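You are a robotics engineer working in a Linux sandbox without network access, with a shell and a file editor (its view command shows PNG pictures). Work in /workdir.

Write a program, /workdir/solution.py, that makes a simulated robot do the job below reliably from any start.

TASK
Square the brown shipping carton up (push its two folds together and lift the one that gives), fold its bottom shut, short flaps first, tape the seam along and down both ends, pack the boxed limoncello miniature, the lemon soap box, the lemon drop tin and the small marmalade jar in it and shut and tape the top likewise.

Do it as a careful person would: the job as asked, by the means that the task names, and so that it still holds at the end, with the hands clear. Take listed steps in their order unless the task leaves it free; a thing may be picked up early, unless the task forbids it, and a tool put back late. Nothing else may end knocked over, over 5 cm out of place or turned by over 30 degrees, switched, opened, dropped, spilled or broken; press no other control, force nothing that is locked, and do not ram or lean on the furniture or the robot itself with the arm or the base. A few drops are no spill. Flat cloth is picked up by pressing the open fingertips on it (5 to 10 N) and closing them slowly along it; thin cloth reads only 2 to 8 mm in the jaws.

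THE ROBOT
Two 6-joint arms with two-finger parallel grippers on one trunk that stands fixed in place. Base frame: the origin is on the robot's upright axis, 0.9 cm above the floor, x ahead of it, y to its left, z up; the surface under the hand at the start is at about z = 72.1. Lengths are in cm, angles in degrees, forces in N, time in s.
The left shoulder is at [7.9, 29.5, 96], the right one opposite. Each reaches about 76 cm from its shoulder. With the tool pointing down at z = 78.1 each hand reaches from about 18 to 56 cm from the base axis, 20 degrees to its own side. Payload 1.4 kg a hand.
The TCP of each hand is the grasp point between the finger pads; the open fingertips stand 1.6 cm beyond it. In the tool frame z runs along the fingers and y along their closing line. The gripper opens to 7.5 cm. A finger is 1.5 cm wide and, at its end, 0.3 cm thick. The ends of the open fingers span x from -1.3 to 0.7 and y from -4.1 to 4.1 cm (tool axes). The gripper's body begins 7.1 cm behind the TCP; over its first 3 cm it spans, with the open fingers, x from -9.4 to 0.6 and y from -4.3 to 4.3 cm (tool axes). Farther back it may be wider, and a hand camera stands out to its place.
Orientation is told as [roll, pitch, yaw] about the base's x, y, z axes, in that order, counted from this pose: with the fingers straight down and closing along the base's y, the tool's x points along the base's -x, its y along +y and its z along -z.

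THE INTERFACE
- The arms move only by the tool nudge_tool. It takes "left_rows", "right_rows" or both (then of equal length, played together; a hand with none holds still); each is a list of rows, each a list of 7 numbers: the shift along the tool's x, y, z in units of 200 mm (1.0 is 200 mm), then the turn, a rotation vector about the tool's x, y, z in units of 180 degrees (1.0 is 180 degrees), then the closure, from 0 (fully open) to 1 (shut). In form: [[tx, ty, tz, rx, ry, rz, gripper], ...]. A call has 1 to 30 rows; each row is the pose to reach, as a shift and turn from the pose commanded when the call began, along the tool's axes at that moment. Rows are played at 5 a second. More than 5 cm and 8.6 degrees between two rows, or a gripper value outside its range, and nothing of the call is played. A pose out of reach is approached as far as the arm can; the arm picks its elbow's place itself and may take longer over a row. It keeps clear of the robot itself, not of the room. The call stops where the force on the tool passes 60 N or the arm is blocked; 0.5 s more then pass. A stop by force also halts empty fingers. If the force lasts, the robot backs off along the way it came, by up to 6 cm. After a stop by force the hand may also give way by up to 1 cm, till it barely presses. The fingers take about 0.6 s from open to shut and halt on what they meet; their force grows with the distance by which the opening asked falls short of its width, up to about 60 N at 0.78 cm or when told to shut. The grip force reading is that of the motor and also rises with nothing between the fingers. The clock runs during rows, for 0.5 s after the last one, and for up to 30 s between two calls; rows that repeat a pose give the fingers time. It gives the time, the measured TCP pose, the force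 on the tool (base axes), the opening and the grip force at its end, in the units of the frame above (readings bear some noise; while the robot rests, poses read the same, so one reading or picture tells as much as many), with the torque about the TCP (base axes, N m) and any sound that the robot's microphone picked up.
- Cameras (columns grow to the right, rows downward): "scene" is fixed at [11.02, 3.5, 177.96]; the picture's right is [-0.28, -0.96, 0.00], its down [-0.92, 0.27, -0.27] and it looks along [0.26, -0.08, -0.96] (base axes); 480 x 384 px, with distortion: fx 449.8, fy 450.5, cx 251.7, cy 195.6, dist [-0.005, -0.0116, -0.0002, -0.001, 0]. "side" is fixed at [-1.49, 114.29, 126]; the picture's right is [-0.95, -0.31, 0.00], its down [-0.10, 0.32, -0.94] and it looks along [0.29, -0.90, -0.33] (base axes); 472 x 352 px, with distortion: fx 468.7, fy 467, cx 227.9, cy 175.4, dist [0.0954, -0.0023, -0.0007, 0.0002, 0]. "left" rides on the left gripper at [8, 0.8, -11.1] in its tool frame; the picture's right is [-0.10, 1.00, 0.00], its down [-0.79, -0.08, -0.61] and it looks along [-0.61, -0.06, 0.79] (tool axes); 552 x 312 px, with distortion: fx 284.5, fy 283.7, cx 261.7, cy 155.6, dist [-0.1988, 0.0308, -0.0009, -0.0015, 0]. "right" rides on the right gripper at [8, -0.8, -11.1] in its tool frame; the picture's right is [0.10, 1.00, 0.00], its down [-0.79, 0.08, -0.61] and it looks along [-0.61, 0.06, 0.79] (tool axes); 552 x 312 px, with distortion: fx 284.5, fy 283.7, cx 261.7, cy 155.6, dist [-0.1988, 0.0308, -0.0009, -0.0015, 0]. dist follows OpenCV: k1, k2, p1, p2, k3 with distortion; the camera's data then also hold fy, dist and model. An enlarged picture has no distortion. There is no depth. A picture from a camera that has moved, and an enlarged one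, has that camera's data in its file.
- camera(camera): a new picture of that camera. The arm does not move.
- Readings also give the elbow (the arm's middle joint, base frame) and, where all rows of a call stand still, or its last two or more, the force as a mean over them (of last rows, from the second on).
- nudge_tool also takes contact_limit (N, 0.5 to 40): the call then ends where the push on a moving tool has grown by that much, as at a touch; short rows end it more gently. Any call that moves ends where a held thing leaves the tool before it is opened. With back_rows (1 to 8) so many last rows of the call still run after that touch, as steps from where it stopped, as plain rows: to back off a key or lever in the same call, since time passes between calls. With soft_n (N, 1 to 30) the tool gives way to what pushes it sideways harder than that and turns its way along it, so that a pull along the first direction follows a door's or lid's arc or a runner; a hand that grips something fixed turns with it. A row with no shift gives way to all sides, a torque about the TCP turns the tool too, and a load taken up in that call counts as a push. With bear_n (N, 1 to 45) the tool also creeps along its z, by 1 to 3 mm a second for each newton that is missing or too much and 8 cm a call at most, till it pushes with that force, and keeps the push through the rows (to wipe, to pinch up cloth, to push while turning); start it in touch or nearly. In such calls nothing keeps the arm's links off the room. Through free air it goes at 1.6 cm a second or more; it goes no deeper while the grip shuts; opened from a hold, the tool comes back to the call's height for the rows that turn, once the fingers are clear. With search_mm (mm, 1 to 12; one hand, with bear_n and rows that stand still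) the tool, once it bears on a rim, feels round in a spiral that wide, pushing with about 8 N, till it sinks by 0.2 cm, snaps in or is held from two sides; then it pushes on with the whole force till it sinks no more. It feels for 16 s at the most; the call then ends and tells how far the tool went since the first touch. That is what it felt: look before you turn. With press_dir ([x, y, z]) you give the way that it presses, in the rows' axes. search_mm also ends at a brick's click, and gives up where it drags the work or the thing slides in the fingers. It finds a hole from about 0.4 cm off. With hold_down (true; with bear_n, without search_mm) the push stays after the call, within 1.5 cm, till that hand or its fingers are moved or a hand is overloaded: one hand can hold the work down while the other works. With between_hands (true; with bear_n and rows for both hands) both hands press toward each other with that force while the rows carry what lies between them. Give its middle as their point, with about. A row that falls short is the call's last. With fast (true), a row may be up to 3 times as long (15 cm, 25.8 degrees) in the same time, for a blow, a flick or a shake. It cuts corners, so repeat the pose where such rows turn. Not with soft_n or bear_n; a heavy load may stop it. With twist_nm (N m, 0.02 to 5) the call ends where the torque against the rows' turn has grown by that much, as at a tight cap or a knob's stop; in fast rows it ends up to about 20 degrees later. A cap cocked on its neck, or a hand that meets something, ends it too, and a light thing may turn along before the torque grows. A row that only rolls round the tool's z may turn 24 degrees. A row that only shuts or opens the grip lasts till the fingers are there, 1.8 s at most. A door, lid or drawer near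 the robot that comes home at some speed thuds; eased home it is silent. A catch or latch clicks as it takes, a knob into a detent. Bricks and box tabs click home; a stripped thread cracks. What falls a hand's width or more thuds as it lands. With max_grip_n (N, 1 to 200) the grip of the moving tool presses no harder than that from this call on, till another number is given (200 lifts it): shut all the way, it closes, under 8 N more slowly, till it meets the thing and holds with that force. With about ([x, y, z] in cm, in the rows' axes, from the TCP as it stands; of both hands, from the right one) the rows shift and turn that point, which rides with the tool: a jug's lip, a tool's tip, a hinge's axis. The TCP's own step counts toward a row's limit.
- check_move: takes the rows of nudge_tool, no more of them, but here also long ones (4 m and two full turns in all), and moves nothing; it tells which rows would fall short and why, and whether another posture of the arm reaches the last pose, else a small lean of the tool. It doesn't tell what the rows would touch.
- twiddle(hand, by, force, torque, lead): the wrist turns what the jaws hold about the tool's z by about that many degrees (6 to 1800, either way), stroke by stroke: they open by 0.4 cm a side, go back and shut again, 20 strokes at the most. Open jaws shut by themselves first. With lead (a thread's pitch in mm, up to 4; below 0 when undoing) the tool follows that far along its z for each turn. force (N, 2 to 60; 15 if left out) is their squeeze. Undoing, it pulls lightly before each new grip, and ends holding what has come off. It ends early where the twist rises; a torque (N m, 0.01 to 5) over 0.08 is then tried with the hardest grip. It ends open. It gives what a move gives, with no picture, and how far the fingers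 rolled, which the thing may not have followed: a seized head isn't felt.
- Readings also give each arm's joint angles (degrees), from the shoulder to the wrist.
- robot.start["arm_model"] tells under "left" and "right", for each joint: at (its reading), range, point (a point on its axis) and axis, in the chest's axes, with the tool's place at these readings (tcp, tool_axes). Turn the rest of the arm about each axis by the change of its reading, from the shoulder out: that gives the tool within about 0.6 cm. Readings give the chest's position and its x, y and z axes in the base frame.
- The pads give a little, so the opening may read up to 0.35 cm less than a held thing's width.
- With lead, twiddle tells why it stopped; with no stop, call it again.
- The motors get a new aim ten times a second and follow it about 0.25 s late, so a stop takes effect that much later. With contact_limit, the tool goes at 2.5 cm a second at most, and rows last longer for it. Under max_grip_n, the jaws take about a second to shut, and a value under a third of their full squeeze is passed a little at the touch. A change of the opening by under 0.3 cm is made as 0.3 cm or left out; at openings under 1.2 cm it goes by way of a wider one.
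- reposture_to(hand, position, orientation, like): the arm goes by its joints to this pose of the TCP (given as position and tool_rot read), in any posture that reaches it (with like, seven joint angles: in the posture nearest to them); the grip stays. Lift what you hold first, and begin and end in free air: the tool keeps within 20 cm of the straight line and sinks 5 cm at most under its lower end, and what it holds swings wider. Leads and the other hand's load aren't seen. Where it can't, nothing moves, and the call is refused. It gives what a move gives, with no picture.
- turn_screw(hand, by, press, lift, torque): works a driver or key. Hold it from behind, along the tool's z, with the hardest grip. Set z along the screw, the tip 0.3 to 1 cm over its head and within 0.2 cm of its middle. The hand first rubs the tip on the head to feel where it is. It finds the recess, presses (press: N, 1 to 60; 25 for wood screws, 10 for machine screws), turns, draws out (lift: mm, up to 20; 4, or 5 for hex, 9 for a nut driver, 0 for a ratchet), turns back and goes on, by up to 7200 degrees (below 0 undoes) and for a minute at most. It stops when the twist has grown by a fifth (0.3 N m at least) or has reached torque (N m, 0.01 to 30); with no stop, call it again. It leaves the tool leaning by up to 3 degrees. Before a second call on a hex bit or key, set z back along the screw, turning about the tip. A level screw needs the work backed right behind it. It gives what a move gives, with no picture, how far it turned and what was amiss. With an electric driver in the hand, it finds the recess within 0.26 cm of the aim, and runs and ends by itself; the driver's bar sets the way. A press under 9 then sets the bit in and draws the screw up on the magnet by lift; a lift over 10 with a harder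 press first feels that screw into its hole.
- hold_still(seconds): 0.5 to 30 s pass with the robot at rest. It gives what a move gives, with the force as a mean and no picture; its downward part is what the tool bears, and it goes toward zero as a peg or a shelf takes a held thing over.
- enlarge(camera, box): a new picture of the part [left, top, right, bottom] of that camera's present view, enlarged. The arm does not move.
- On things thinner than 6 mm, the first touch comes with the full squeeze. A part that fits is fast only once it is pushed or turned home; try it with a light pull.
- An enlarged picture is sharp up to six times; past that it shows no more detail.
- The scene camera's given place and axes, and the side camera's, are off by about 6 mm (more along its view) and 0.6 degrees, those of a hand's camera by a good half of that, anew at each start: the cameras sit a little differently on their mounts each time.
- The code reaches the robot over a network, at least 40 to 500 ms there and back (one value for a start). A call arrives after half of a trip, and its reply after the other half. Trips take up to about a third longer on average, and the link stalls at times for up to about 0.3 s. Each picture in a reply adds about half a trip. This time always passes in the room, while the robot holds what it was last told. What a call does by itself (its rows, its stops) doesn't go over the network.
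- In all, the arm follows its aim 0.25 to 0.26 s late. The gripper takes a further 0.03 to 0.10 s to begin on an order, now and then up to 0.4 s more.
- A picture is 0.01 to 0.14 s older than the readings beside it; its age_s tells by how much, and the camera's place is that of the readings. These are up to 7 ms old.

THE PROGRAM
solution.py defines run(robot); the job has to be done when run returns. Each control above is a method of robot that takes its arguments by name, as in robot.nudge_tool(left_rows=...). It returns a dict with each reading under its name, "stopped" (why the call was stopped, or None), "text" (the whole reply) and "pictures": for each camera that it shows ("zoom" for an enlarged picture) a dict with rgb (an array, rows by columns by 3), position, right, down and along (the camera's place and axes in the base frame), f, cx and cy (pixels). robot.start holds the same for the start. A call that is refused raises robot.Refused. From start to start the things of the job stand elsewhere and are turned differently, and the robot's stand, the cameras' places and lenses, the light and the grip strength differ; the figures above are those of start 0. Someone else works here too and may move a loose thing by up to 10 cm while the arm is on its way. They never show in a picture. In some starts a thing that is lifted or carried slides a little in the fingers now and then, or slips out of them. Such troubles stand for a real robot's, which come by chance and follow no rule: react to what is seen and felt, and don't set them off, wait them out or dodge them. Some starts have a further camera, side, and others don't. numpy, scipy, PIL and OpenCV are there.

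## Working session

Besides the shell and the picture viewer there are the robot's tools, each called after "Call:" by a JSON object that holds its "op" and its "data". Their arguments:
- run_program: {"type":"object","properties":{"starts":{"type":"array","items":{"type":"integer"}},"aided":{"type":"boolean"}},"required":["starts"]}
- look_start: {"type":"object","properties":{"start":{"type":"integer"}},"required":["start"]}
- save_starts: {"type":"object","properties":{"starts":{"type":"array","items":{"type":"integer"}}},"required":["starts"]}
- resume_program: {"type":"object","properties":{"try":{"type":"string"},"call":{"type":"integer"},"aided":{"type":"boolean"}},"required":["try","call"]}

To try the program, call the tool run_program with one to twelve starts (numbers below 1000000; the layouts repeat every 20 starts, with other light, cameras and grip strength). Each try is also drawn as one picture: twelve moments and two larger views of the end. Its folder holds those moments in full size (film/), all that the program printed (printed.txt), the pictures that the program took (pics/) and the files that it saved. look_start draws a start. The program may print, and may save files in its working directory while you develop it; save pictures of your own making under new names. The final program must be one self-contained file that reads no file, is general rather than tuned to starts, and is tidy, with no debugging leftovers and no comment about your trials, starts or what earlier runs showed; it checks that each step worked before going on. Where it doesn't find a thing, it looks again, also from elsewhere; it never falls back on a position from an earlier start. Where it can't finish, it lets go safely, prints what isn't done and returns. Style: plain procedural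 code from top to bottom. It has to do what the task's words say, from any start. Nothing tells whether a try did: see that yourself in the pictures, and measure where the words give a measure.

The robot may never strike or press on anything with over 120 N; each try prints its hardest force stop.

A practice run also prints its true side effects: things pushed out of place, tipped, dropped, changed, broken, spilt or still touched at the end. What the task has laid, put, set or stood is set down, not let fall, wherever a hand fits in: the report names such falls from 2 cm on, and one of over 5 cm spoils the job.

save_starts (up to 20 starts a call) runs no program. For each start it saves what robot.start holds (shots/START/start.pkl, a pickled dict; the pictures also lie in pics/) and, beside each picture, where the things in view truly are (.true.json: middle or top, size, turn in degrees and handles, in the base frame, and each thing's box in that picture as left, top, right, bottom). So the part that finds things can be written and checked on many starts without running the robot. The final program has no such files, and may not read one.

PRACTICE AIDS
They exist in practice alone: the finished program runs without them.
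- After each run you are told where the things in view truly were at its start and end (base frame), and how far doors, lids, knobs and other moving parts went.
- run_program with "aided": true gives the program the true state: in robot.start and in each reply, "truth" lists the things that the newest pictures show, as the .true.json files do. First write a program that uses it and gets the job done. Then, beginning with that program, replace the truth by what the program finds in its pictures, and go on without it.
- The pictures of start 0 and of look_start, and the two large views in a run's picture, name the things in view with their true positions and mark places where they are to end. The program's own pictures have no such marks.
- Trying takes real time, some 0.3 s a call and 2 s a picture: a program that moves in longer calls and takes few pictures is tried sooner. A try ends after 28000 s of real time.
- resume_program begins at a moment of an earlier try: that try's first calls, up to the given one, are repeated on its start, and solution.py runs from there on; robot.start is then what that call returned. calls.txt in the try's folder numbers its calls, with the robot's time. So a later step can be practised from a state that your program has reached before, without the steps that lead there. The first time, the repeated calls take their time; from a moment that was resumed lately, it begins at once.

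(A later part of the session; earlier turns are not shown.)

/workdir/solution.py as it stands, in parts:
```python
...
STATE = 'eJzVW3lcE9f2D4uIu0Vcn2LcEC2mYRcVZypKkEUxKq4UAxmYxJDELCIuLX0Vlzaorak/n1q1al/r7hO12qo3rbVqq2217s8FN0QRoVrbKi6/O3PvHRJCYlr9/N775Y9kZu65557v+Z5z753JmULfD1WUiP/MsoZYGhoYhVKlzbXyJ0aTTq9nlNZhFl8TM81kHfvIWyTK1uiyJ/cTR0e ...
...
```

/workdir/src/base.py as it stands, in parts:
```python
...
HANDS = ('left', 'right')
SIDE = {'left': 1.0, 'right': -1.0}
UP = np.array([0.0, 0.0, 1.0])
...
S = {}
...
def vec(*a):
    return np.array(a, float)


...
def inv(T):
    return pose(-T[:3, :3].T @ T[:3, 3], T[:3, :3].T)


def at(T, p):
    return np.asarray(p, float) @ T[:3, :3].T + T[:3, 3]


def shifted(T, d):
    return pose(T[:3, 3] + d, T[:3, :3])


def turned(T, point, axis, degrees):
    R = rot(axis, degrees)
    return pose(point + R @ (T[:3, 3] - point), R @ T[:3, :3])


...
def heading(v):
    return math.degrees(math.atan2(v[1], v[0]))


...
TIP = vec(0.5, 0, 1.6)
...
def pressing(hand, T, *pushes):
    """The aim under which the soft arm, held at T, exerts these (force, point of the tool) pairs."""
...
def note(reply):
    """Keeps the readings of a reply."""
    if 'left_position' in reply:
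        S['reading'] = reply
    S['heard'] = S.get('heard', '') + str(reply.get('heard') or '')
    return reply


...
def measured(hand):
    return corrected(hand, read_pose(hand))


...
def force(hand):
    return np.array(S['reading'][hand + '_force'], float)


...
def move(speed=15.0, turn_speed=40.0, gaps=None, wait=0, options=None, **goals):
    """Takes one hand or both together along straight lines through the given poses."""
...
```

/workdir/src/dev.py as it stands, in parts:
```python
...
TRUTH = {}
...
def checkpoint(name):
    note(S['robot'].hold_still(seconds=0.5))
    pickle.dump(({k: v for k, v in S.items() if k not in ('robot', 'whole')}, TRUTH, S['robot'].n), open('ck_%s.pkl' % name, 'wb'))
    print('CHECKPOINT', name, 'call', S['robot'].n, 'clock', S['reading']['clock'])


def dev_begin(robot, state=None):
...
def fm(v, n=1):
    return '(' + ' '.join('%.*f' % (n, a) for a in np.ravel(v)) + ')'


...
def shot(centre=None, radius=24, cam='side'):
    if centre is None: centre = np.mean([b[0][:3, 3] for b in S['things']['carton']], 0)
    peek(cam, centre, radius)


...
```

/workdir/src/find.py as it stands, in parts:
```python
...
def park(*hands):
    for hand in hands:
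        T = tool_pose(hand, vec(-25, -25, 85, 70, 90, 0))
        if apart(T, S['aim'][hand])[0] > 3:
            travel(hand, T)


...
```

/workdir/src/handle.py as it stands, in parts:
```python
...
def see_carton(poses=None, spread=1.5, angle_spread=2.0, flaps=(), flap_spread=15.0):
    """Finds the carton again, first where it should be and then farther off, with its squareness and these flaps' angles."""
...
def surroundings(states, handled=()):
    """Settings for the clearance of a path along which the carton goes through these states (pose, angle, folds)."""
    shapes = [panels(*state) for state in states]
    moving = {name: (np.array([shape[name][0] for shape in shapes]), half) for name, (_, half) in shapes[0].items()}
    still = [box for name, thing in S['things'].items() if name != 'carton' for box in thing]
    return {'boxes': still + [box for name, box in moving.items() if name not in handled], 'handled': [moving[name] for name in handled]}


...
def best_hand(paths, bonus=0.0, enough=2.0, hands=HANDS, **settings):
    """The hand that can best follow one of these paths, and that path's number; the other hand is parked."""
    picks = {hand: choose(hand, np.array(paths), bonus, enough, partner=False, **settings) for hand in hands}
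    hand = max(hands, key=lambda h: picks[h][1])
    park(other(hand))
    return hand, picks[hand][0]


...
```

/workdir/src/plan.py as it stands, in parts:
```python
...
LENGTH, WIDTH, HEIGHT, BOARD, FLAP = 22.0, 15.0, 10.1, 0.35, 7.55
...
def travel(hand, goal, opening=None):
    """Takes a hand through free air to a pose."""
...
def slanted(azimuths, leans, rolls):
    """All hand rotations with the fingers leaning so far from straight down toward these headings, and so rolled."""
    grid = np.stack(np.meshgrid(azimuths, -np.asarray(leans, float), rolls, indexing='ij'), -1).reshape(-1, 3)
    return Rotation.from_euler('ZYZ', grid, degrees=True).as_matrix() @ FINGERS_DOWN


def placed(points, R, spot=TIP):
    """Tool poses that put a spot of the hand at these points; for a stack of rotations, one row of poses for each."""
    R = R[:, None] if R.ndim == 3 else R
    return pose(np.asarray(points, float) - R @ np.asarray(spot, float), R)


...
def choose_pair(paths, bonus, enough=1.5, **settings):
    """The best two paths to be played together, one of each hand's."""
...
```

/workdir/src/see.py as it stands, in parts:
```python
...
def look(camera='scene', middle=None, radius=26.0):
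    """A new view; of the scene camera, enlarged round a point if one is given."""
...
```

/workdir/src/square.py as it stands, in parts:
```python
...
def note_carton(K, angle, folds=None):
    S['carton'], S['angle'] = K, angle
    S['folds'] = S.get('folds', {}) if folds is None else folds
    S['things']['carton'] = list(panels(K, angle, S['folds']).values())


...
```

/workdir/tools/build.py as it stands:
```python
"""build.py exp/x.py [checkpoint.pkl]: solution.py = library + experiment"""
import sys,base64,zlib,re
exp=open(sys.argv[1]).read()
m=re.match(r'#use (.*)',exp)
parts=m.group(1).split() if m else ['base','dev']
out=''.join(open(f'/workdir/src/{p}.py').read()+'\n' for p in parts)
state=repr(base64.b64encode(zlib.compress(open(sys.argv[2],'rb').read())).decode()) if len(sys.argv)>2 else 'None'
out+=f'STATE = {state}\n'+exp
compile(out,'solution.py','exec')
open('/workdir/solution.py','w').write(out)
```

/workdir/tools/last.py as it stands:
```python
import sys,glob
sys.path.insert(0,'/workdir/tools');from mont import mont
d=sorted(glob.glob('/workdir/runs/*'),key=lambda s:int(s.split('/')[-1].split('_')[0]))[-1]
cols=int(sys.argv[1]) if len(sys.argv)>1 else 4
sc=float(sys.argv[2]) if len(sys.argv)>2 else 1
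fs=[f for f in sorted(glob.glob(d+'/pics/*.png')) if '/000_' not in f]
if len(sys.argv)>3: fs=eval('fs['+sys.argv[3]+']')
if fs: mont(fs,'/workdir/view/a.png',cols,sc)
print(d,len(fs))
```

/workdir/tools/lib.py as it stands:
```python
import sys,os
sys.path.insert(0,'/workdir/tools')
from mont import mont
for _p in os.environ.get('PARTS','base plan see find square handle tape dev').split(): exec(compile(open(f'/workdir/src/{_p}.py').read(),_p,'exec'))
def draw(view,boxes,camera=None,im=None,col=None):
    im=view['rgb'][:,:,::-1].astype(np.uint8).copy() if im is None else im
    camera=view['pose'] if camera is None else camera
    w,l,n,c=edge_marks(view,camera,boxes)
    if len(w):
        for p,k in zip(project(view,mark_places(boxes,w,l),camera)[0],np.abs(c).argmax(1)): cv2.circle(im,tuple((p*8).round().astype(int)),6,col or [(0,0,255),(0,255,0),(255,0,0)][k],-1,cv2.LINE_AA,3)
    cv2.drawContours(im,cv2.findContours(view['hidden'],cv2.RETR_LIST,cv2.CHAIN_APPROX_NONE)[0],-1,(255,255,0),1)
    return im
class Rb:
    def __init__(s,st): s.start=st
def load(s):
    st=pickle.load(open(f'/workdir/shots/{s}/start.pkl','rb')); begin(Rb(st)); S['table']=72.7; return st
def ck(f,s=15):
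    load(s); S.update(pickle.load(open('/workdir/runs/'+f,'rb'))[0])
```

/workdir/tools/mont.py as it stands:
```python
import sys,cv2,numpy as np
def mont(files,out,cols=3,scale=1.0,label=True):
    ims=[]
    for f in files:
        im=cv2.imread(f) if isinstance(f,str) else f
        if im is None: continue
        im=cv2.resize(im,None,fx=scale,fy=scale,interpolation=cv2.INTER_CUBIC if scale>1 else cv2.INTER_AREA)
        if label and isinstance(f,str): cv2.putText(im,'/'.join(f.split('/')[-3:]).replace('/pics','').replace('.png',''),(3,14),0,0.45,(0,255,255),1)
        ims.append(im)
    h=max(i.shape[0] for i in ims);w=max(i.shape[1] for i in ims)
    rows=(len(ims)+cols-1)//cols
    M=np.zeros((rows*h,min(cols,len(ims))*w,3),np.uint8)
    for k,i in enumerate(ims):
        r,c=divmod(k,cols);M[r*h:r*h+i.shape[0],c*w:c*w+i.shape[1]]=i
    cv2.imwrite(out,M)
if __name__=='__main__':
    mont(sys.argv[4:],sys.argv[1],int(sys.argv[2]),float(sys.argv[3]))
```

Call:
{"op": "resume_program", "data": {"try": "054_start15", "call": 251, "aided": true}}

```text
start 15: the program ran to its end; ended at 843 s after 83 calls; force stops 0; side effects: none; picture: runs/055_start15/film.png
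truly, at the start (base frame, cm): brown shipping carton middle [49.6, -11.7, 72.2], turned -96.0 degrees; boxed limoncello miniature middle [62.2, 21.3, 74.7], turned 172.0 degrees; brown shipping carton inside top [45.1, -11.2, 79.9], turned -96.0 degrees; lemon soap box middle [63.9, 29.9, 74.3], turned 172.0 degrees; lemon drop tin middle [64.5, 9.8, 74.2], turned 169.0 degrees; small marmalade jar middle [55.7, 11.5, 74.8], turned 169.0 degrees; brown shipping carton front bottom flap middle [40.7, -10.8, 72.2], turned to 0.0 degrees (shut 90.0, open 0.0); brown shipping carton back bottom flap middle [39.2, -25.7, 73.1], turned to 0.0 degrees (shut 90.0, open 0.0); brown shipping carton left bottom flap middle [41.5, -7.3, 72.8], turned to 0.0 degrees (shut 90.0, open 0.0); brown shipping carton back wall middle [48.0, -26.6, 73.1], turned to 178.0 degrees (shut 90.0, open 0.0); brown shipping carton left wall middle [49.9, -8.2, 72.8], turned to 2.0 degrees (shut 90.0, open 0.0); terracotta tile middle [45.8, 64.3, 72.5], turned -88.0 degrees; brown shipping carton front top flap middle [58.4, -12.6, 72.2], turned to 0.0 degrees (shut 90.0, open 0.0); brown shipping carton left top flap middle [58.4, -9.1, 72.8], turned to 0.0 degrees (shut 90.0, open 0.0); brown shipping carton back top flap middle [56.9, -27.5, 73.1], turned to 0.0 degrees (shut 90.0, open 0.0); folded blue t-shirt middle [65.2, 64.1, 77.2], turned -87.0 degrees
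truly, at the end (base frame, cm): brown shipping carton middle [48.8, -22.4, 84.7], turned -34.0 degrees; boxed limoncello miniature middle [62.2, 21.3, 74.7], turned 172.0 degrees; brown shipping carton inside top [53.1, -16.0, 89.1], turned -34.0 degrees; lemon soap box middle [63.9, 29.9, 74.3], turned 172.0 degrees; lemon drop tin middle [64.5, 9.8, 74.2], turned 169.0 degrees; small marmalade jar middle [55.7, 11.5, 74.8], turned 169.0 degrees; brown shipping carton front bottom flap middle [51.0, -19.2, 89.7], turned to 90.3 degrees (shut 90.0, open 0.0)
truly, parts that move: brown shipping carton front bottom flap turns from 90 (shut) to 0 (open) degrees: 0 at the start, 0 to 90.3 on the way, 90.3 at the end; brown shipping carton back bottom flap turns from 90 (shut) to 0 (open) degrees: 0 at the start, 0 to 90.3 on the way, 90.3 at the end; brown shipping carton left bottom flap turns from 90 (shut) to 0 (open) degrees: 0 at the start, 0 to 90 on the way, 90 at the end; brown shipping carton back wall turns from 90 (shut) to 0 (open) degrees: 178 at the start, 89.5 to 178 on the way, 91.4 at the end; brown shipping carton left wall turns from 90 (shut) to 0 (open) degrees: 2 at the start, 2 to 90.5 on the way, 88.6 at the end; brown shipping carton front top flap turns from 90 (shut) to 0 (open) degrees: 0 at the start, -2.2 to 0.5 on the way, 0.5 at the end; brown shipping carton left top flap turns from 90 (shut) to 0 (open) degrees: 0 at the start, 0 to 0 on the way, -0 at the end; brown shipping carton back top flap turns from 90 (shut) to 0 (open) degrees: 0 at the start, 0 to 2.8 on the way, 0.7 at the end
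   choose l free 2.2@1 room 14 z (0.47 -0.44 -0.77) q (51 42 70 28 95 6)
(11.6 0.3 0.2)*(11.6 0.1 -0.1)(11.6 -1.4 -0.3)*(11.6 -2.9 -0.3)(11.6 -4.3 -0.2)*3
(10.2 -6.0 -0.4)*(10.1 -6.0 -0.3)(8.8 -6.0 -0.2)(7.2 -6.0 -0.0)*2
   choose l free 2.1@0 room 21 z (-0.00 -0.87 -0.50) q (31 56 57 26 42 0)
(6.6 -6.0 -0.4)*(6.3 -6.0 -0.3)(4.2 -6.0 -0.2)*(2.3 -6.0 -0.1)*(0.8 -6.0 0.1)*(-0.8 -6.1 -0.0)*(-2.6 -6.1 -0.0)*(-3.9 -6.1 0.0)(-5.7 -6.2 -0.1)*(-7.3 -6.2 -0.2)*(-8.8 -6.2 0.1)*(-10.3 -6.2 0.0)*10
(-11.6 -4.8 -0.5)*(-11.6 -3.0 0.0)*(-11.6 -1.0 -0.1)*(-11.6 0.6 0.0)3
   [295] heard: snap
   tape [3, 12, 3] ripripripsnap
True
   seen (44.6 -15.7 83.9) az -41 (88.5) share 0.60 wide 0.0
[306] taped carton (44.6 -15.9 84.6) e az -41 z -0.00 fz -1.00 nz -0.00 ang 88.6  rb=90 fb=90 lb=90 bb=90
CHECKPOINT taped call 310 clock 790.6
   choose l free 1.9@5 room 20 z (0.66 -0.66 -0.34) q (56 29 147 -65 101 -56)
   choose r free 1.2@9 room 9 z (0.22 0.84 -0.50) q (-9 72 42 56 31 22)
   apart 14.0
clasp l (-11.39 -0.97 -5.30)(-8 7 0)
clasp r (11.63 -1.38 -5.04)(8 -7 -0)
[315] 2 carton (45.1 -15.6 84.8) e az -36 z 0.01 fz -1.00 nz 0.00 ang 88.6  rb=90 fb=90 lb=90 bb=90
[317] 3 carton (45.9 -16.4 84.7) e az -34 z 0.00 fz -1.00 nz 0.00 ang 88.6  rb=90 fb=90 lb=90 bb=90
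[319] 4 carton (45.9 -16.4 84.7) e az -34 z 0.00 fz -1.00 nz 0.00 ang 88.6  rb=90 fb=90 lb=90 bb=90
[321] 5 carton (45.9 -16.4 84.7) e az -34 z 0.00 fz -1.00 nz 0.00 ang 88.6  rb=90 fb=90 lb=90 bb=90
[323] 6 carton (45.9 -16.4 84.7) e az -34 z 0.00 fz -1.00 nz 0.00 ang 88.6  rb=90 fb=90 lb=90 bb=90
[325] 7 carton (46.7 -15.1 84.7) e az -30 z 0.00 fz -1.00 nz 0.00 ang 88.6  rb=90 fb=90 lb=90 bb=90
[327] 8 carton (48.2 -13.3 84.7) e az -28 z -0.00 fz -1.00 nz 0.00 ang 88.6  rb=90 fb=90 lb=90 bb=90
[329] 9 carton (49.9 -11.8 84.7) e az -27 z -0.00 fz -1.00 nz 0.00 ang 88.6  rb=90 ft=-2 fb=90 lb=90 bb=90
   seen (53.3 -15.8 83.9) az -33 (88.5) share 0.61 wide 0.3
[333] laid carton (54.7 -17.5 84.6) e az -34 z -0.00 fz -1.00 nz -0.02 ang 73.4  fb=90
CHECKPOINT laid call 334 clock 842.5
```

```bash
cd /workdir && python tools/last.py 5 0.55 '-14:'
```

```text
/workdir/runs/055_start15 13
```

View /workdir/view/a.png

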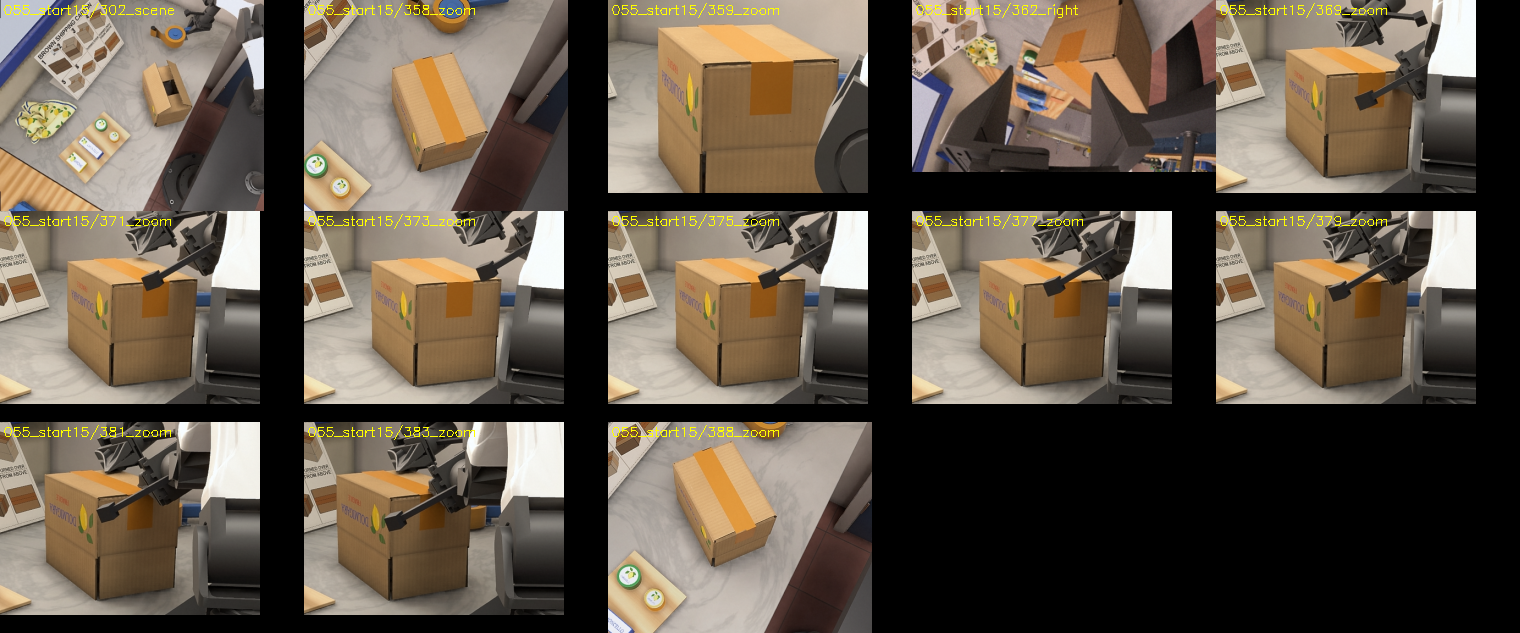

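```bash
cd /workdir && cat > tools/lg.py <<'E'
"""lg.py RUN CK FROM TO: tips (measured, aim, force) in the carton frame of a checkpoint"""
exec(open('/workdir/tools/lib.py').read())
import glob
d=glob.glob('/workdir/runs/%s_*'%sys.argv[1])[0]
ck(sys.argv[2] if '/' in sys.argv[2] else d.split('/')[-1]+'/ck_%s.pkl'%sys.argv[2]); K=S['carton']
for n,r,a in pickle.load(open(d+'/log.pkl','rb')):
  if int(sys.argv[3])<=n<=int(sys.argv[4]):
    note(r); print(n,' | '.join(fm(at(inv(K)@measured(h),TIP))+fm(at(inv(K)@a[h],TIP))+fm(force(h)@K[:3,:3],0) for h in HANDS))
E
python tools/lg.py 055 taped 312 322; python tools/last.py 2 1.6 '-9:-7'
```

```text
312 (-14.0 -1.5 -5.1)(-14.0 -1.5 -5.0)(0 -1 1) | (14.1 -1.6 -5.3)(14.0 -1.5 -5.0)(-8 -0 -2)
313 (-11.4 -1.0 -5.3)(-8.8 -5.4 -5.4)(-11 -0 0) | (11.6 -1.4 -5.0)(7.4 -2.2 -4.8)(10 0 0)
314 (-11.3 -3.8 -4.3)(-8.9 -8.3 -3.4)(-8 2 -2) | (11.6 -4.1 -3.0)(7.4 -5.2 -2.8)(15 1 2)
316 (-9.4 -9.7 -4.8)(-9.0 -10.3 -4.4)(-1 2 -0) | (7.8 -6.8 -3.9)(7.6 -7.5 -3.8)(2 1 0)
318 (-9.1 -11.0 -9.3)(-9.1 -10.9 -9.4)(-3 0 1) | (7.9 -8.5 -9.2)(7.8 -8.6 -9.2)(-3 0 0)
320 (-9.0 -10.0 -6.0)(-9.1 -10.1 -5.8)(3 0 -2) | (7.7 -7.3 -5.6)(7.6 -7.4 -5.3)(-5 -0 -1)
322 (-9.1 -9.0 -3.2)(-9.0 -9.2 -3.1)(2 -1 -1) | (7.5 -6.1 -2.5)(7.4 -6.2 -2.4)(-7 -0 -2)
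/workdir/runs/055_start15 2
```

View /workdir/view/a.png

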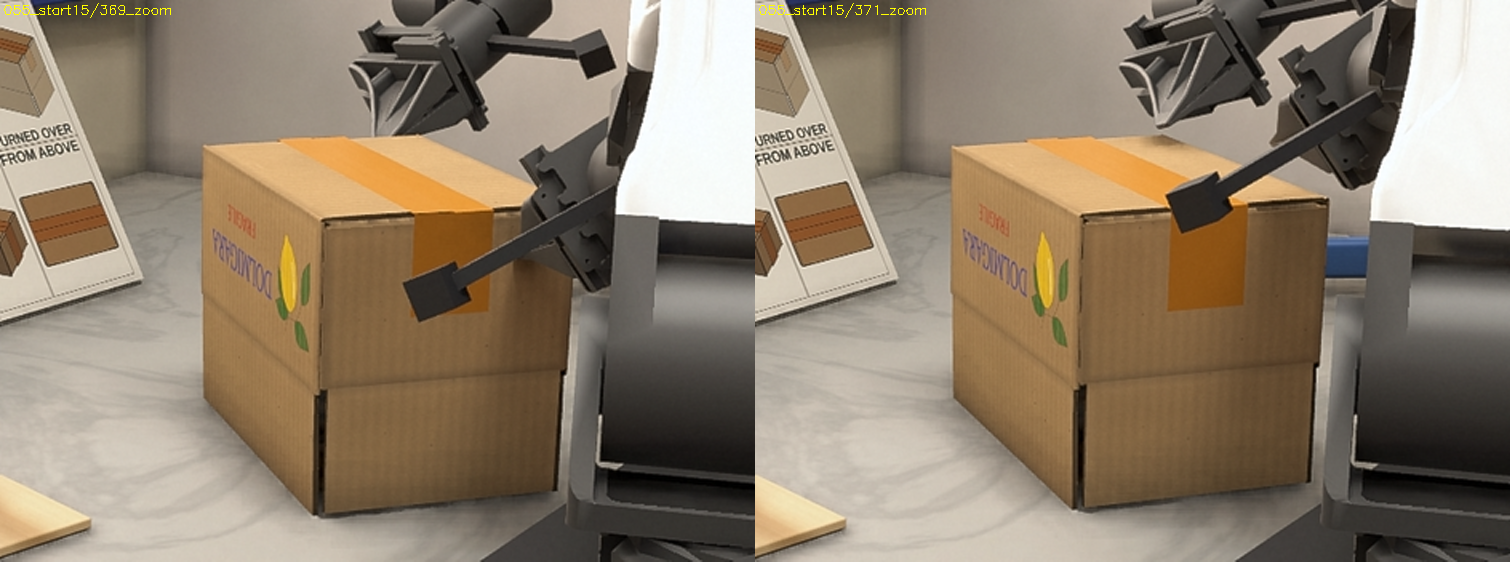

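```bash
cd /workdir && cat exp/e13.py | cut -c1-230; for r in $(grep -l "clasp\|def run" runs/03[0-6]*/solution.py | cut -d/ -f2); do echo == $r; head -12 runs/$r/printed.txt | cut -c1-170; done 2>/dev/null | head -70
```

```text
#use base plan see find square handle dev
def run(robot):
    robot=dev_begin(robot,STATE); S['whole']=look()
    C=bench_frame(); note_carton(lying(*at(C,(0,1,0))[:2],heading(C[:3,0])+3,90,S['table']),90)
    T=measured('left'); move(left=[T,shifted(T,1.5*UP-3*C[:3,1]),shifted(T,5*UP-5*C[:3,1])],speed=6)
    K=see_carton()
    goal=pose((44,-17,0),rot(UP,-90)@rot((1,0,0),-90))
    turn_over(goal) or turn_over(goal); true_carton('stood'); checkpoint('stood')

def turn_over(goal):
    """Both hands clasp the carton by its end walls, lift it, turn it and set it down in another pose."""
    K, goal, opening = S['carton'], resting(goal), 6.0
    way = [shifted(K,d) for d in ((0,0,0),(0,0,8),(-4,0,8),(-8,0,8),(-8,-8,8),(-3,-5,9))]+[pose(K[:3,3]+(-3,-5,9),between(K,goal,t)[:3,:3]) for t in np.arange(0.1,0.6,0.1)]
    paths, bonus, inward = {}, {}, {}
    for hand in HANDS:
        inward[hand] = -SIDE[hand] * np.sign(K[1, 0]) * vec(1, 0, 0)
        turns = np.concatenate([slanted(range(0, 360, 10), range(0, 26, 5), [0]), slanted(range(0, 360, 10), range(0, 46, 5), [180])])
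        turns = axes(-inward[hand], (0, 1, 0)) @ turns @ rot(UP, 180)
        paths[hand] = np.array(way) @ placed([-inward[hand] * (LENGTH / 2 + BOARD)], turns)
        bonus[hand] = turns[:, :, 2] @ inward[hand]
    paths = choose_pair(paths, bonus, opening=opening, touching=True, boxes=surroundings(*[(T, 90, S['folds']) for T in way]))

    def clasp(k, squeeze, off=0.0):
        push = {hand: way[k][:3, :3] @ inward[hand] for hand in HANDS}
        return {hand: pressing(hand, shifted(paths[hand][k], -off * push[hand]), (squeeze * push[hand], TIP)) for hand in HANDS}

    for hand, T in clasp(0, 0, 2.5).items():
        travel(hand, T, opening)
    move(speed=4, **clasp(0, 0))
    move(speed=6, **clasp(0, 7))
    for k in range(1, len(way)):
        move(speed=10, turn_speed=25, **clasp(k, 7))
        dbg('', 'left', TIP, way[k], end=''); dbg('', 'right', TIP, way[k], end=' '); T=true_carton('')[0]
        
        if T[2,3]<way[k][2,3]-3: shot(way[k][:3,3]); return True
    move(speed=5, **clasp(k, 0, 3.5))
    see_carton(poses=[resting(pose(way[k][:3, 3], T[:3, :3])) for T in (goal, K)], angle_spread=4)
    return S['carton'][2, :3] @ goal[2, :3] > 0.9


== 030_start15
   seen (52.9 -12.1 79.2) az -95 (89.1) share 0.75
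   choose l free 0.9 room 13 z (-0.14 -0.91 -0.40) q (27 47 88 11 29 -29)
   choose r free 2.5 room 6 z (-0.11 0.77 -0.63) q (-21 57 76 78 48 61)
 l (-11.2 0.0 0.6)(1 10 1) r (11.4 0.1 0.2)(1 -10 0) [133]  carton (53.1 -12.8 79.9) e az -95 z 0.00 fz 0.00 nz 1.00 ang 90.0  rb=2
 l (-11.4 -0.1 -0.3)(-0 12 -1) r (11.3 0.1 -0.3)(0 -9 -3) [134]  carton (51.9 -13.2 82.1) e az -94 z 0.02 fz -0.18 nz 0.98 ang 88.5  rb=2
 l (-11.6 0.0 -0.5)(-0 11 -2) r (11.1 0.1 -0.3)(-1 -9 -1) [135]  carton (50.6 -13.6 83.6) e az -94 z 0.00 fz -0.35 nz 0.94 ang 90.3  rb=2
 l (-11.4 0.1 -0.4)(3 9 -2) r (11.2 0.0 -0.4)(1 -10 -2) [136]  carton (47.9 -13.9 80.2) e az -92 z 0.03 fz -0.00 nz 1.00 ang 83.4  rb=1 ft=1
 l (-9.7 -1.8 0.4)(-5 12 5) r (11.2 0.3 0.0)(0 -10 0) [137]  carton (49.9 -12.4 80.5) e az -81 z 0.11 fz -0.00 nz 0.99 ang 60.8  rb=2 ft=1
 l (-9.6 -1.5 -0.6)(-2 7 -0) r (10.3 -0.4 0.5)(-2 -4 0) [138]  carton (47.7 -11.6 81.4) e az -79 z 0.15 fz -0.10 nz 0.98 ang 49.5  rb=2 ft=2
 l (-9.6 -1.9 -0.9)(-4 7 0) r (10.2 -0.5 0.4)(-4 -2 0) [139]  carton (45.3 -11.6 82.0) e az -76 z 0.09 fz -0.25 nz 0.96 ang 47.2  rb=2 ft=2
 l (-9.4 -2.3 -0.8)(-4 4 -1) r (10.1 -0.4 0.3)(-2 0 -0) [140]  carton (43.1 -11.7 82.4) e az -75 z 0.00 fz -0.40 nz 0.91 ang 48.2  rb=2 ft=2
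 l (-8.3 -2.7 -0.6)(-3 0 -2) r (8.6 -1.5 -0.3)(-1 0 1) [141]  carton (40.5 -8.6 79.2) e az -66 z -0.00 fz -0.00 nz 1.00 ang 65.7  rb=1 ft=1
== 031_start15
   seen (52.9 -12.1 79.2) az -95 (89.1) share 0.75 wide 0.0
   choose l free 0.9 room 13 z (-0.14 -0.91 -0.40) q (27 47 88 11 29 -29)
   choose r free 2.5 room 6 z (-0.11 0.77 -0.63) q (-21 57 76 78 48 61)
[133] share 0.72 carton (51.7 -13.3 82.7) e az -94 z 0.02 fz -0.24 nz 0.97 ang 88.4  rb=2
[135] share 0.78 carton (50.0 -13.9 84.5) e az -94 z -0.00 fz -0.45 nz 0.89 ang 90.2  rb=2
[137] share 0.04 carton (47.4 -12.6 80.2) e az -87 z 0.09 fz -0.00 nz 1.00 ang 61.0  rb=1
   seen (45.8 -12.6 78.9) az -92 (75.5) share 0.60 wide 1.0
   choose l free 2.0 room 16 z (-0.22 -0.94 -0.26) q (24 54 81 10 19 -12)
   choose r free 2.3 room 5 z (-0.10 0.82 -0.56) q (-22 60 74 81 44 57)
[145] share 0.73 carton (45.6 -13.5 82.4) e az -92 z 0.00 fz -0.24 nz 0.97 ang 89.5  fb=1 rb=1
[147] share 0.08 carton (44.2 -13.2 79.7) e az -88 z 0.01 fz -0.00 nz 1.00 ang 73.8  rb=1 ft=1
   seen (43.7 -12.9 78.9) az -89 (73.7) share 0.74 wide 0.0
== 032_start15
   seen (52.9 -12.1 79.2) az -95 (89.1) share 0.75 wide 0.0
   choose l free 0.9 room 13 z (0.09 -0.92 -0.39) q (20 42 90 3 34 -57)
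   choose r free 2.0 room 23 z (0.18 0.80 -0.56) q (-14 53 77 52 34 69)
 l (-11.5 -0.2 -0.7)(2 7 -2) r (11.4 -0.2 -0.4)(0 -7 -2) [132]  carton (52.8 -12.7 80.8) e az -95 z 0.03 fz -0.02 nz 1.00 ang 88.0  rb=2
 l (-11.4 -0.1 -0.8)(2 7 -2) r (11.4 -0.0 -0.3)(1 -8 -3) [133]  carton (52.8 -12.7 82.9) e az -95 z 0.04 fz -0.02 nz 1.00 ang 87.5  rb=2
 l (-11.4 -0.2 -0.8)(2 7 -3) r (11.4 0.1 -0.3)(2 -9 -4) [134]  carton (52.8 -12.7 84.8) e az -95 z 0.04 fz -0.02 nz 1.00 ang 87.2  rb=2
 l (-11.5 -0.1 -1.0)(3 7 -2) r (11.4 0.0 -0.3)(2 -7 -2) [135]  carton (52.8 -12.7 86.7) e az -95 z 0.05 fz -0.02 nz 1.00 ang 86.8  rb=2
 l (-11.5 -0.1 -1.0)(2 7 -2) r (11.4 0.0 -0.3)(1 -6 -1) [139]  carton (52.8 -12.7 86.7) e az -95 z 0.05 fz -0.02 nz 1.00 ang 86.8  rb=2
 l (-11.5 -0.1 -1.0)(2 7 -2) r (11.4 0.0 -0.3)(1 -7 -1) [140]  carton (52.8 -12.7 86.7) e az -95 z 0.05 fz -0.02 nz 1.00 ang 86.8  rb=2
 l (-11.5 -0.4 -1.2)(-0 8 -1) r (11.4 -0.3 -0.4)(-0 -6 -2) [141]  carton (52.4 -12.7 86.7) e az -95 z 0.05 fz -0.13 nz 0.99 ang 86.5  rb=2
 l (-11.5 -0.3 -1.2)(1 8 -2) r (11.4 -0.2 -0.4)(-3 -6 -1) [142]  carton (52.4 -12.7 86.7) e az -94 z 0.05 fz -0.22 nz 0.97 ang 86.5  rb=2
 l (-11.4 -0.2 -1.4)(0 7 -2) r (11.5 -0.1 -0.3)(-1 -6 -1) [143]  carton (52.4 -12.7 86.6) e az -93 z 0.05 fz -0.32 nz 0.95 ang 86.5  rb=2
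== 033_start15
   seen (52.9 -12.1 79.2) az -95 (89.1) share 0.75 wide 0.0
   choose l free 0.9 room 11 z (0.14 -0.92 -0.37) q (28 37 101 -14 42 -54)
   choose r free 2.4 room 19 z (0.20 0.75 -0.63) q (-21 47 81 59 40 61)
 l (-10.4 -0.4 0.8)(3 3 -2) r (10.9 0.0 -0.2)(1 -4 -1) [132]  carton (52.0 -13.0 83.9) e az -97 z -0.37 fz 0.00 nz 0.93 ang 112.7  rb=2
[133] stood carton (52.0 -13.0 84.0) e az -97 z -0.38 fz -0.00 nz 0.93 ang 112.8  rb=2
CHECKPOINT stood call 134 clock 343.5
== 034_start15
   seen (52.9 -12.1 79.2) az -95 (89.1) share 0.75 wide 0.0
   choose l free 0.6 room 13 z (-0.14 -0.91 -0.40) q (27 47 88 10 29 -29)
   choose r free 2.2 room 6 z (-0.11 0.77 -0.63) q (-21 57 76 78 48 61)
[133] share 0.69 carton (51.8 -13.3 82.1) e az -94 z 0.00 fz -0.22 nz 0.98 ang 90.3  rb=2
[135] share 0.82 carton (50.6 -14.0 84.2) e az -93 z -0.00 fz -0.42 nz 0.91 ang 89.9  rb=2
[137] share 0.08 carton (47.9 -14.3 79.9) e az -92 z 0.00 fz -0.00 nz 1.00 ang 84.3  rb=2 ft=1
   seen (47.8 -14.7 79.2) az -92 (88.1) share 0.67 wide 0.0
   choose l free 1.3 room 12 z (-0.21 -0.91 -0.37) q (26 52 79 20 25 -26)
   choose r free 2.2 room 6 z (-0.11 0.77 -0.63) q (-21 57 76 78 48 61)
[145] share 0.72 carton (47.4 -15.5 82.2) e az -92 z 0.00 fz -0.22 nz 0.98 ang 89.8  fb=1 rb=1 ft=2
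[147] share 0.13 carton (44.7 -15.8 79.9) e az -92 z 0.00 fz 0.00 nz 1.00 ang 90.2  rb=1 ft=1
   seen (44.6 -15.7 79.2) az -93 (89.1) share 0.74 wide 0.0
== 035_start15
   seen (52.9 -12.1 79.2) az -95 (89.1) share 0.75 wide 0.0
   choose l free 0.6 room 13 z (-0.14 -0.91 -0.40) q (27 47 88 10 29 -29)
   choose r free 2.2 room 6 z (-0.11 0.77 -0.63) q (-21 57 76 78 48 61)
0.70 0.83 0.06    seen (48.1 -14.6 79.2) az -92 (88.4) share 0.73 wide 0.0
   choose l free 1.2 room 12 z (-0.21 -0.91 -0.37) q (26 52 79 20 25 -26)
   choose r free 2.2 room 7 z (-0.11 0.77 -0.63) q (-21 57 76 78 48 61)
0.71 0.11    seen (44.8 -15.7 79.2) az -92 (89.1) share 0.73 wide 0.0
   choose l free 2.3 room 15 z (-0.22 -0.94 -0.26) q (24 55 81 9 19 -12)
   choose r free 2.0 room 5 z (-0.10 0.82 -0.56) q (-22 61 74 81 44 57)
0.72 0.12    seen (43.0 -16.4 79.2) az -93 (89.4) share 0.69 wide 0.0
```

```bash
cd /workdir && cat > exp/f2.py <<'E'
#use base plan see find square handle tape close dev
def run(robot):
    robot=dev_begin(robot,STATE); S['whole']=look(); S['verbose']=False
    for opening,flat,grasp in ((0.1,0,(0,1,0)),(0.1,1,(0,1,0)),(5,1,(0,1,0)),(0.1,1,(0,-1,-4.5))):
        K=S['carton']; grasp=vec(*grasp)
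        turns = slanted(range(0, 360, 15), (20, 30, 40, 50, 60, 70), range(0, 360, 5 if flat else 20))
        if flat: turns=turns[np.abs(turns[:,:,1]@K[:3,0])<0.04]
        paths = {hand: placed([at(K, grasp - (SIDE[hand] * (LENGTH / 2 + d), 0, 0)) for d in (2.5,0.3)], turns) for hand in HANDS}
        bonus = {hand: 2 * SIDE[hand] * turns[:, :, 2] @ K[:3, 0] for hand in HANDS}
        paths = choose_pair(paths, bonus, opening=opening, touching=True)
        for hand in HANDS: travel(hand, paths[hand][0], opening)
        def c(z,F=9): return {hand: pressing(hand, shifted(paths[hand][1],z*UP), (F * SIDE[hand] * K[:3, 0], TIP)) for hand in HANDS}
        move(speed=4,**c(0,0)); move(speed=4,wait=2,**c(0))
        print(opening,flat,grasp,[fm(SIDE[h]*K[:3,0]@measured(h)[:3,:3],2) for h in HANDS])
        for z in (1,2,3):
            move(speed=2,**c(z)); look(); print('  ',[fm(at(inv(K)@measured(h),TIP)) for h in HANDS],fm(TRUTH['carton front bottom flap']['centre']),fm(TRUTH['carton front bottom flap']['axis'],2))
        shot(radius=18)
        move(speed=3,**c(0)); move(speed=4,**c(0,0)); move(speed=4,**{h:paths[h][0] for h in HANDS}); park(*HANDS); see_carton()
E
python tools/build.py exp/f2.py runs/055_start15/ck_taped.pkl && python tools/dry.py 15
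```

```text
dry ok
```

Call:
{"op": "resume_program", "data": {"try": "055_start15", "call": 310, "aided": true}}

```text
start 15: the program ran to its end; ended at 952 s after 69 calls; force stops 0; side effects: none; picture: runs/056_start15/film.png
truly, at the start (base frame, cm): brown shipping carton middle [49.6, -11.7, 72.2], turned -96.0 degrees; boxed limoncello miniature middle [62.2, 21.3, 74.7], turned 172.0 degrees; brown shipping carton inside top [45.1, -11.2, 79.9], turned -96.0 degrees; lemon soap box middle [63.9, 29.9, 74.3], turned 172.0 degrees; lemon drop tin middle [64.5, 9.8, 74.2], turned 169.0 degrees; small marmalade jar middle [55.7, 11.5, 74.8], turned 169.0 degrees; brown shipping carton front bottom flap middle [40.7, -10.8, 72.2], turned to 0.0 degrees (shut 90.0, open 0.0); brown shipping carton back bottom flap middle [39.2, -25.7, 73.1], turned to 0.0 degrees (shut 90.0, open 0.0); brown shipping carton left bottom flap middle [41.5, -7.3, 72.8], turned to 0.0 degrees (shut 90.0, open 0.0); brown shipping carton back wall middle [48.0, -26.6, 73.1], turned to 178.0 degrees (shut 90.0, open 0.0); brown shipping carton left wall middle [49.9, -8.2, 72.8], turned to 2.0 degrees (shut 90.0, open 0.0); terracotta tile middle [45.8, 64.3, 72.5], turned -88.0 degrees; brown shipping carton front top flap middle [58.4, -12.6, 72.2], turned to 0.0 degrees (shut 90.0, open 0.0); brown shipping carton left top flap middle [58.4, -9.1, 72.8], turned to 0.0 degrees (shut 90.0, open 0.0); brown shipping carton back top flap middle [56.9, -27.5, 73.1], turned to 0.0 degrees (shut 90.0, open 0.0); folded blue t-shirt middle [65.2, 64.1, 77.2], turned -87.0 degrees
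truly, at the end (base frame, cm): brown shipping carton middle [42.2, -23.2, 84.7], turned -35.0 degrees; boxed limoncello miniature middle [62.2, 21.3, 74.7], turned 172.0 degrees; brown shipping carton inside top [46.6, -16.9, 89.1], turned -35.0 degrees; lemon soap box middle [63.9, 29.9, 74.3], turned 172.0 degrees; lemon drop tin middle [64.5, 9.8, 74.2], turned 169.0 degrees; small marmalade jar middle [55.7, 11.5, 74.8], turned 169.0 degrees; brown shipping carton front bottom flap middle [44.4, -20.1, 89.7], turned to 90.1 degrees (shut 90.0, open 0.0); brown shipping carton left bottom flap middle [40.7, -12.9, 89.3], turned to 89.9 degrees (shut 90.0, open 0.0); brown shipping carton right bottom flap middle [52.8, -21.2, 89.3], turned to 89.9 degrees (shut 90.0, open 0.0)
truly, parts that move: brown shipping carton front bottom flap turns from 90 (shut) to 0 (open) degrees: 0 at the start, 0 to 90.3 on the way, 90.1 at the end; brown shipping carton back bottom flap turns from 90 (shut) to 0 (open) degrees: 0 at the start, 0 to 90.3 on the way, 90.2 at the end; brown shipping carton left bottom flap turns from 90 (shut) to 0 (open) degrees: 0 at the start, 0 to 90 on the way, 89.9 at the end; brown shipping carton back wall turns from 90 (shut) to 0 (open) degrees: 178 at the start, 91.3 to 178 on the way, 91.4 at the end; brown shipping carton left wall turns from 90 (shut) to 0 (open) degrees: 2 at the start, 2 to 88.7 on the way, 88.6 at the end; brown shipping carton front top flap turns from 90 (shut) to 0 (open) degrees: 0 at the start, -0.6 to 0 on the way, -0.3 at the end; brown shipping carton left top flap turns from 90 (shut) to 0 (open) degrees: 0 at the start, 0 to 0 on the way, 0 at the end; brown shipping carton back top flap turns from 90 (shut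) to 0 (open) degrees: 0 at the start, 0 to 2.4 on the way, 1.2 at the end
0.1 0 [0. 1. 0.] ['(-0.22 0.29 0.93)', '(0.91 0.00 0.40)']
   ['(-11.7 1.0 0.0)', '(11.5 0.4 0.0)'] (42.4 -18.9 89.7) (-0.78 0.63 0.00)
   ['(-11.6 -0.1 0.0)', '(11.6 -0.7 -0.0)'] (42.5 -18.9 89.7) (-0.78 0.63 0.00)
   ['(-11.7 -1.2 -0.1)', '(11.5 -1.5 -0.1)'] (42.4 -18.9 89.7) (-0.78 0.63 0.00)
0.1 1 [0. 1. 0.] ['(-0.37 0.04 0.93)', '(0.94 -0.02 0.35)']
   ['(-11.7 1.1 -0.0)', '(11.7 0.5 0.0)'] (43.3 -19.3 89.7) (-0.81 0.59 0.00)
   ['(-11.7 0.2 -0.1)', '(11.7 -0.6 0.1)'] (43.3 -19.3 89.7) (-0.81 0.59 0.00)
   ['(-11.7 -1.1 -0.1)', '(11.7 -1.4 0.1)'] (43.4 -19.3 89.7) (-0.81 0.58 0.00)
5 1 [0. 1. 0.] ['(-0.37 0.02 0.93)', '(0.95 -0.00 0.30)']
   ['(-12.0 1.3 0.7)', '(11.4 0.4 -0.1)'] (43.2 -19.4 90.2) (-0.79 0.61 -0.04)
   ['(-12.0 0.3 0.9)', '(11.4 -0.7 -0.2)'] (43.3 -19.5 90.1) (-0.79 0.61 -0.04)
   ['(-12.0 -0.7 0.8)', '(11.4 -1.7 -0.2)'] (43.3 -19.5 90.2) (-0.79 0.61 -0.05)
0.1 1 [ 0.  -1.  -4.5] ['(-0.37 0.04 0.93)', '(0.95 0.04 0.31)']
   ['(-11.7 -1.0 -4.6)', '(11.7 -1.5 -4.4)'] (44.3 -20.0 89.7) (-0.82 0.58 0.00)
   ['(-11.7 -2.1 -4.5)', '(11.7 -2.5 -4.5)'] (44.3 -20.0 89.7) (-0.82 0.58 0.00)
   ['(-11.7 -3.2 -4.6)', '(11.7 -3.6 -4.6)'] (44.2 -20.0 89.7) (-0.81 0.58 0.00)
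```

```bash
cd /workdir && sed -n '/^STATE/,$p' runs/032_start15/solution.py | tail -n +9 | cut -c1-200 | head -32; python tools/last.py 4 1 '[4,9,14,19][0]::5'
```

```text
    turn_over(goal) or turn_over(goal); true_carton('stood'); checkpoint('stood')

def turn_over(goal):
    """Both hands clasp the carton by its end walls, lift it, turn it and set it down in another pose."""
    K, goal, opening = S['carton'], resting(goal), 6.0
    way = [shifted(K,z*UP) for z in (0,2,4,6,8,8,8)]+[pose(K[:3,3]+8*UP,between(K,goal,t)[:3,:3]) for t in np.arange(0.06,0.6,0.06)]
    paths, bonus, inward = {}, {}, {}
    for hand in HANDS:
        inward[hand] = -SIDE[hand] * np.sign(K[1, 0]) * vec(1, 0, 0)
        turns = np.concatenate([slanted(range(0, 360, 10), range(0, 26, 5), [0]), slanted(range(0, 360, 10), range(0, 46, 5), [180])])
        turns = axes(-inward[hand], (0, 1, 0)) @ turns @ rot(UP, 180)
        paths[hand] = np.array(way) @ placed([-inward[hand] * (LENGTH / 2 + BOARD)], turns)
        bonus[hand] = turns[:, :, 2] @ inward[hand]
    paths = choose_pair(paths, bonus, opening=opening, touching=True, boxes=surroundings(*[(T, 90, S['folds']) for T in way]))

    def clasp(k, squeeze, off=0.0):
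        push = {hand: way[k][:3, :3] @ inward[hand] for hand in HANDS}
        return {hand: pressing(hand, shifted(paths[hand][k], -off * push[hand]), (squeeze * push[hand], TIP)) for hand in HANDS}

    for hand, T in clasp(0, 0, 2.5).items():
        travel(hand, T, opening)
    move(speed=4, **clasp(0, 0))
    move(speed=6, **clasp(0, 7))
    for k in range(1, len(way)):
        move(speed=10, turn_speed=25, **clasp(k, 7))
        dbg('', 'left', TIP, way[k], end=''); dbg('', 'right', TIP, way[k], end=' '); T=true_carton('')[0]
        if k==4: shot(way[k][:3,3]); look('left'); look('right')
        if T[2,3]<way[k][2,3]-3: shot(way[k][:3,3]); return True
    move(speed=5, **clasp(k, 0, 3.5))
    see_carton(poses=[resting(pose(way[k][:3, 3], T[:3, :3])) for T in (goal, K)], angle_spread=4)
    return S['carton'][2, :3] @ goal[2, :3] > 0.9

/workdir/runs/056_start15 4
```

View /workdir/view/a.png

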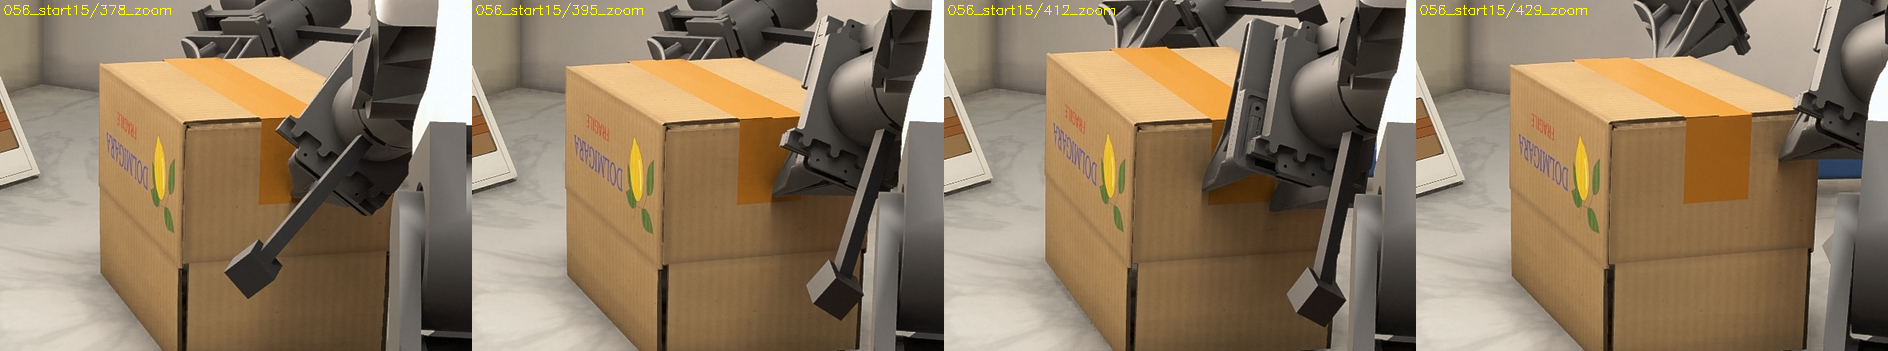

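```bash
cd /workdir && cat > exp/f3.py <<'E'
#use base plan see find square handle tape close dev
def trial(opening,F,grasp=(0,1,0)):
        K=S['carton']; grasp=vec(*grasp)
        turns = slanted(range(0, 360, 15), (20, 30, 40, 50, 60, 70), range(0, 360, 20))
        paths = {hand: placed([at(K, grasp - (SIDE[hand] * (LENGTH / 2 + d), 0, 0)) for d in (2.5,0.3)], turns) for hand in HANDS}
        bonus = {hand: 4 * SIDE[hand] * turns[:, :, 2] @ K[:3, 0] for hand in HANDS}
        paths = choose_pair(paths, bonus, opening=opening, touching=True)
        for hand in HANDS: travel(hand, paths[hand][0], opening)
        def c(z,F): return {hand: pressing(hand, shifted(paths[hand][1],z*UP), (F * SIDE[hand] * K[:3, 0], TIP)) for hand in HANDS}
        move(speed=4,**c(0,0)); move(speed=4,wait=2,**c(0,F))
        print('az %.0f'%heading(K[:3,0]),F,[fm(SIDE[h]*K[:3,0]@measured(h)[:3,:3],2) for h in HANDS],end=' ')
        move(speed=2,**c(3,F)); look(); print([fm(at(inv(K)@measured(h),TIP))+fm(force(h)@K[:3,:3],0) for h in HANDS],fm(TRUTH['carton front bottom flap']['centre']),fm(TRUTH['carton front bottom flap']['axis'],2))
        shot(radius=18,cam='scene')
        move(speed=3,**c(0,F)); move(speed=4,**c(0,0)); move(speed=4,**{h:paths[h][0] for h in HANDS}); park(*HANDS); see_carton()

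def spin(deg):
    K=S['carton']; pivot=at(K,(8,0,0))
    way=[turned(K,pivot,UP,a) for a in np.linspace(0,deg,4)]
    pts=[at(K,(-8.5,2,-10.5))]+[at(T,(-8.5,2,-8)) for T in way]
    P=placed(pts,slanted(range(0,360,15),(20,30,40,50,60),range(0,360,20)))
    hand,k=best_hand(P,opening=0.1,touching=True,**surroundings([(T,S['angle'],S['folds']) for T in [K]+way]))
    travel(hand,P[k][0],0.1); move(speed=4,**{hand:list(P[k])}); move(speed=8,**{hand:P[k][2]}); note_carton(way[-1],S['angle']); park(*HANDS); see_carton()

def run(robot):
    robot=dev_begin(robot,STATE); S['whole']=look(); S['verbose']=False
    trial(0.1,20)
    spin(-25); trial(0.1,9)
    spin(-25); checkpoint('spun'); print(fm(S['carton'][:3,3])); trial(0.1,9)
E
python tools/build.py exp/f3.py runs/055_start15/ck_taped.pkl && python tools/dry.py 15
```

```text
dry ok
```

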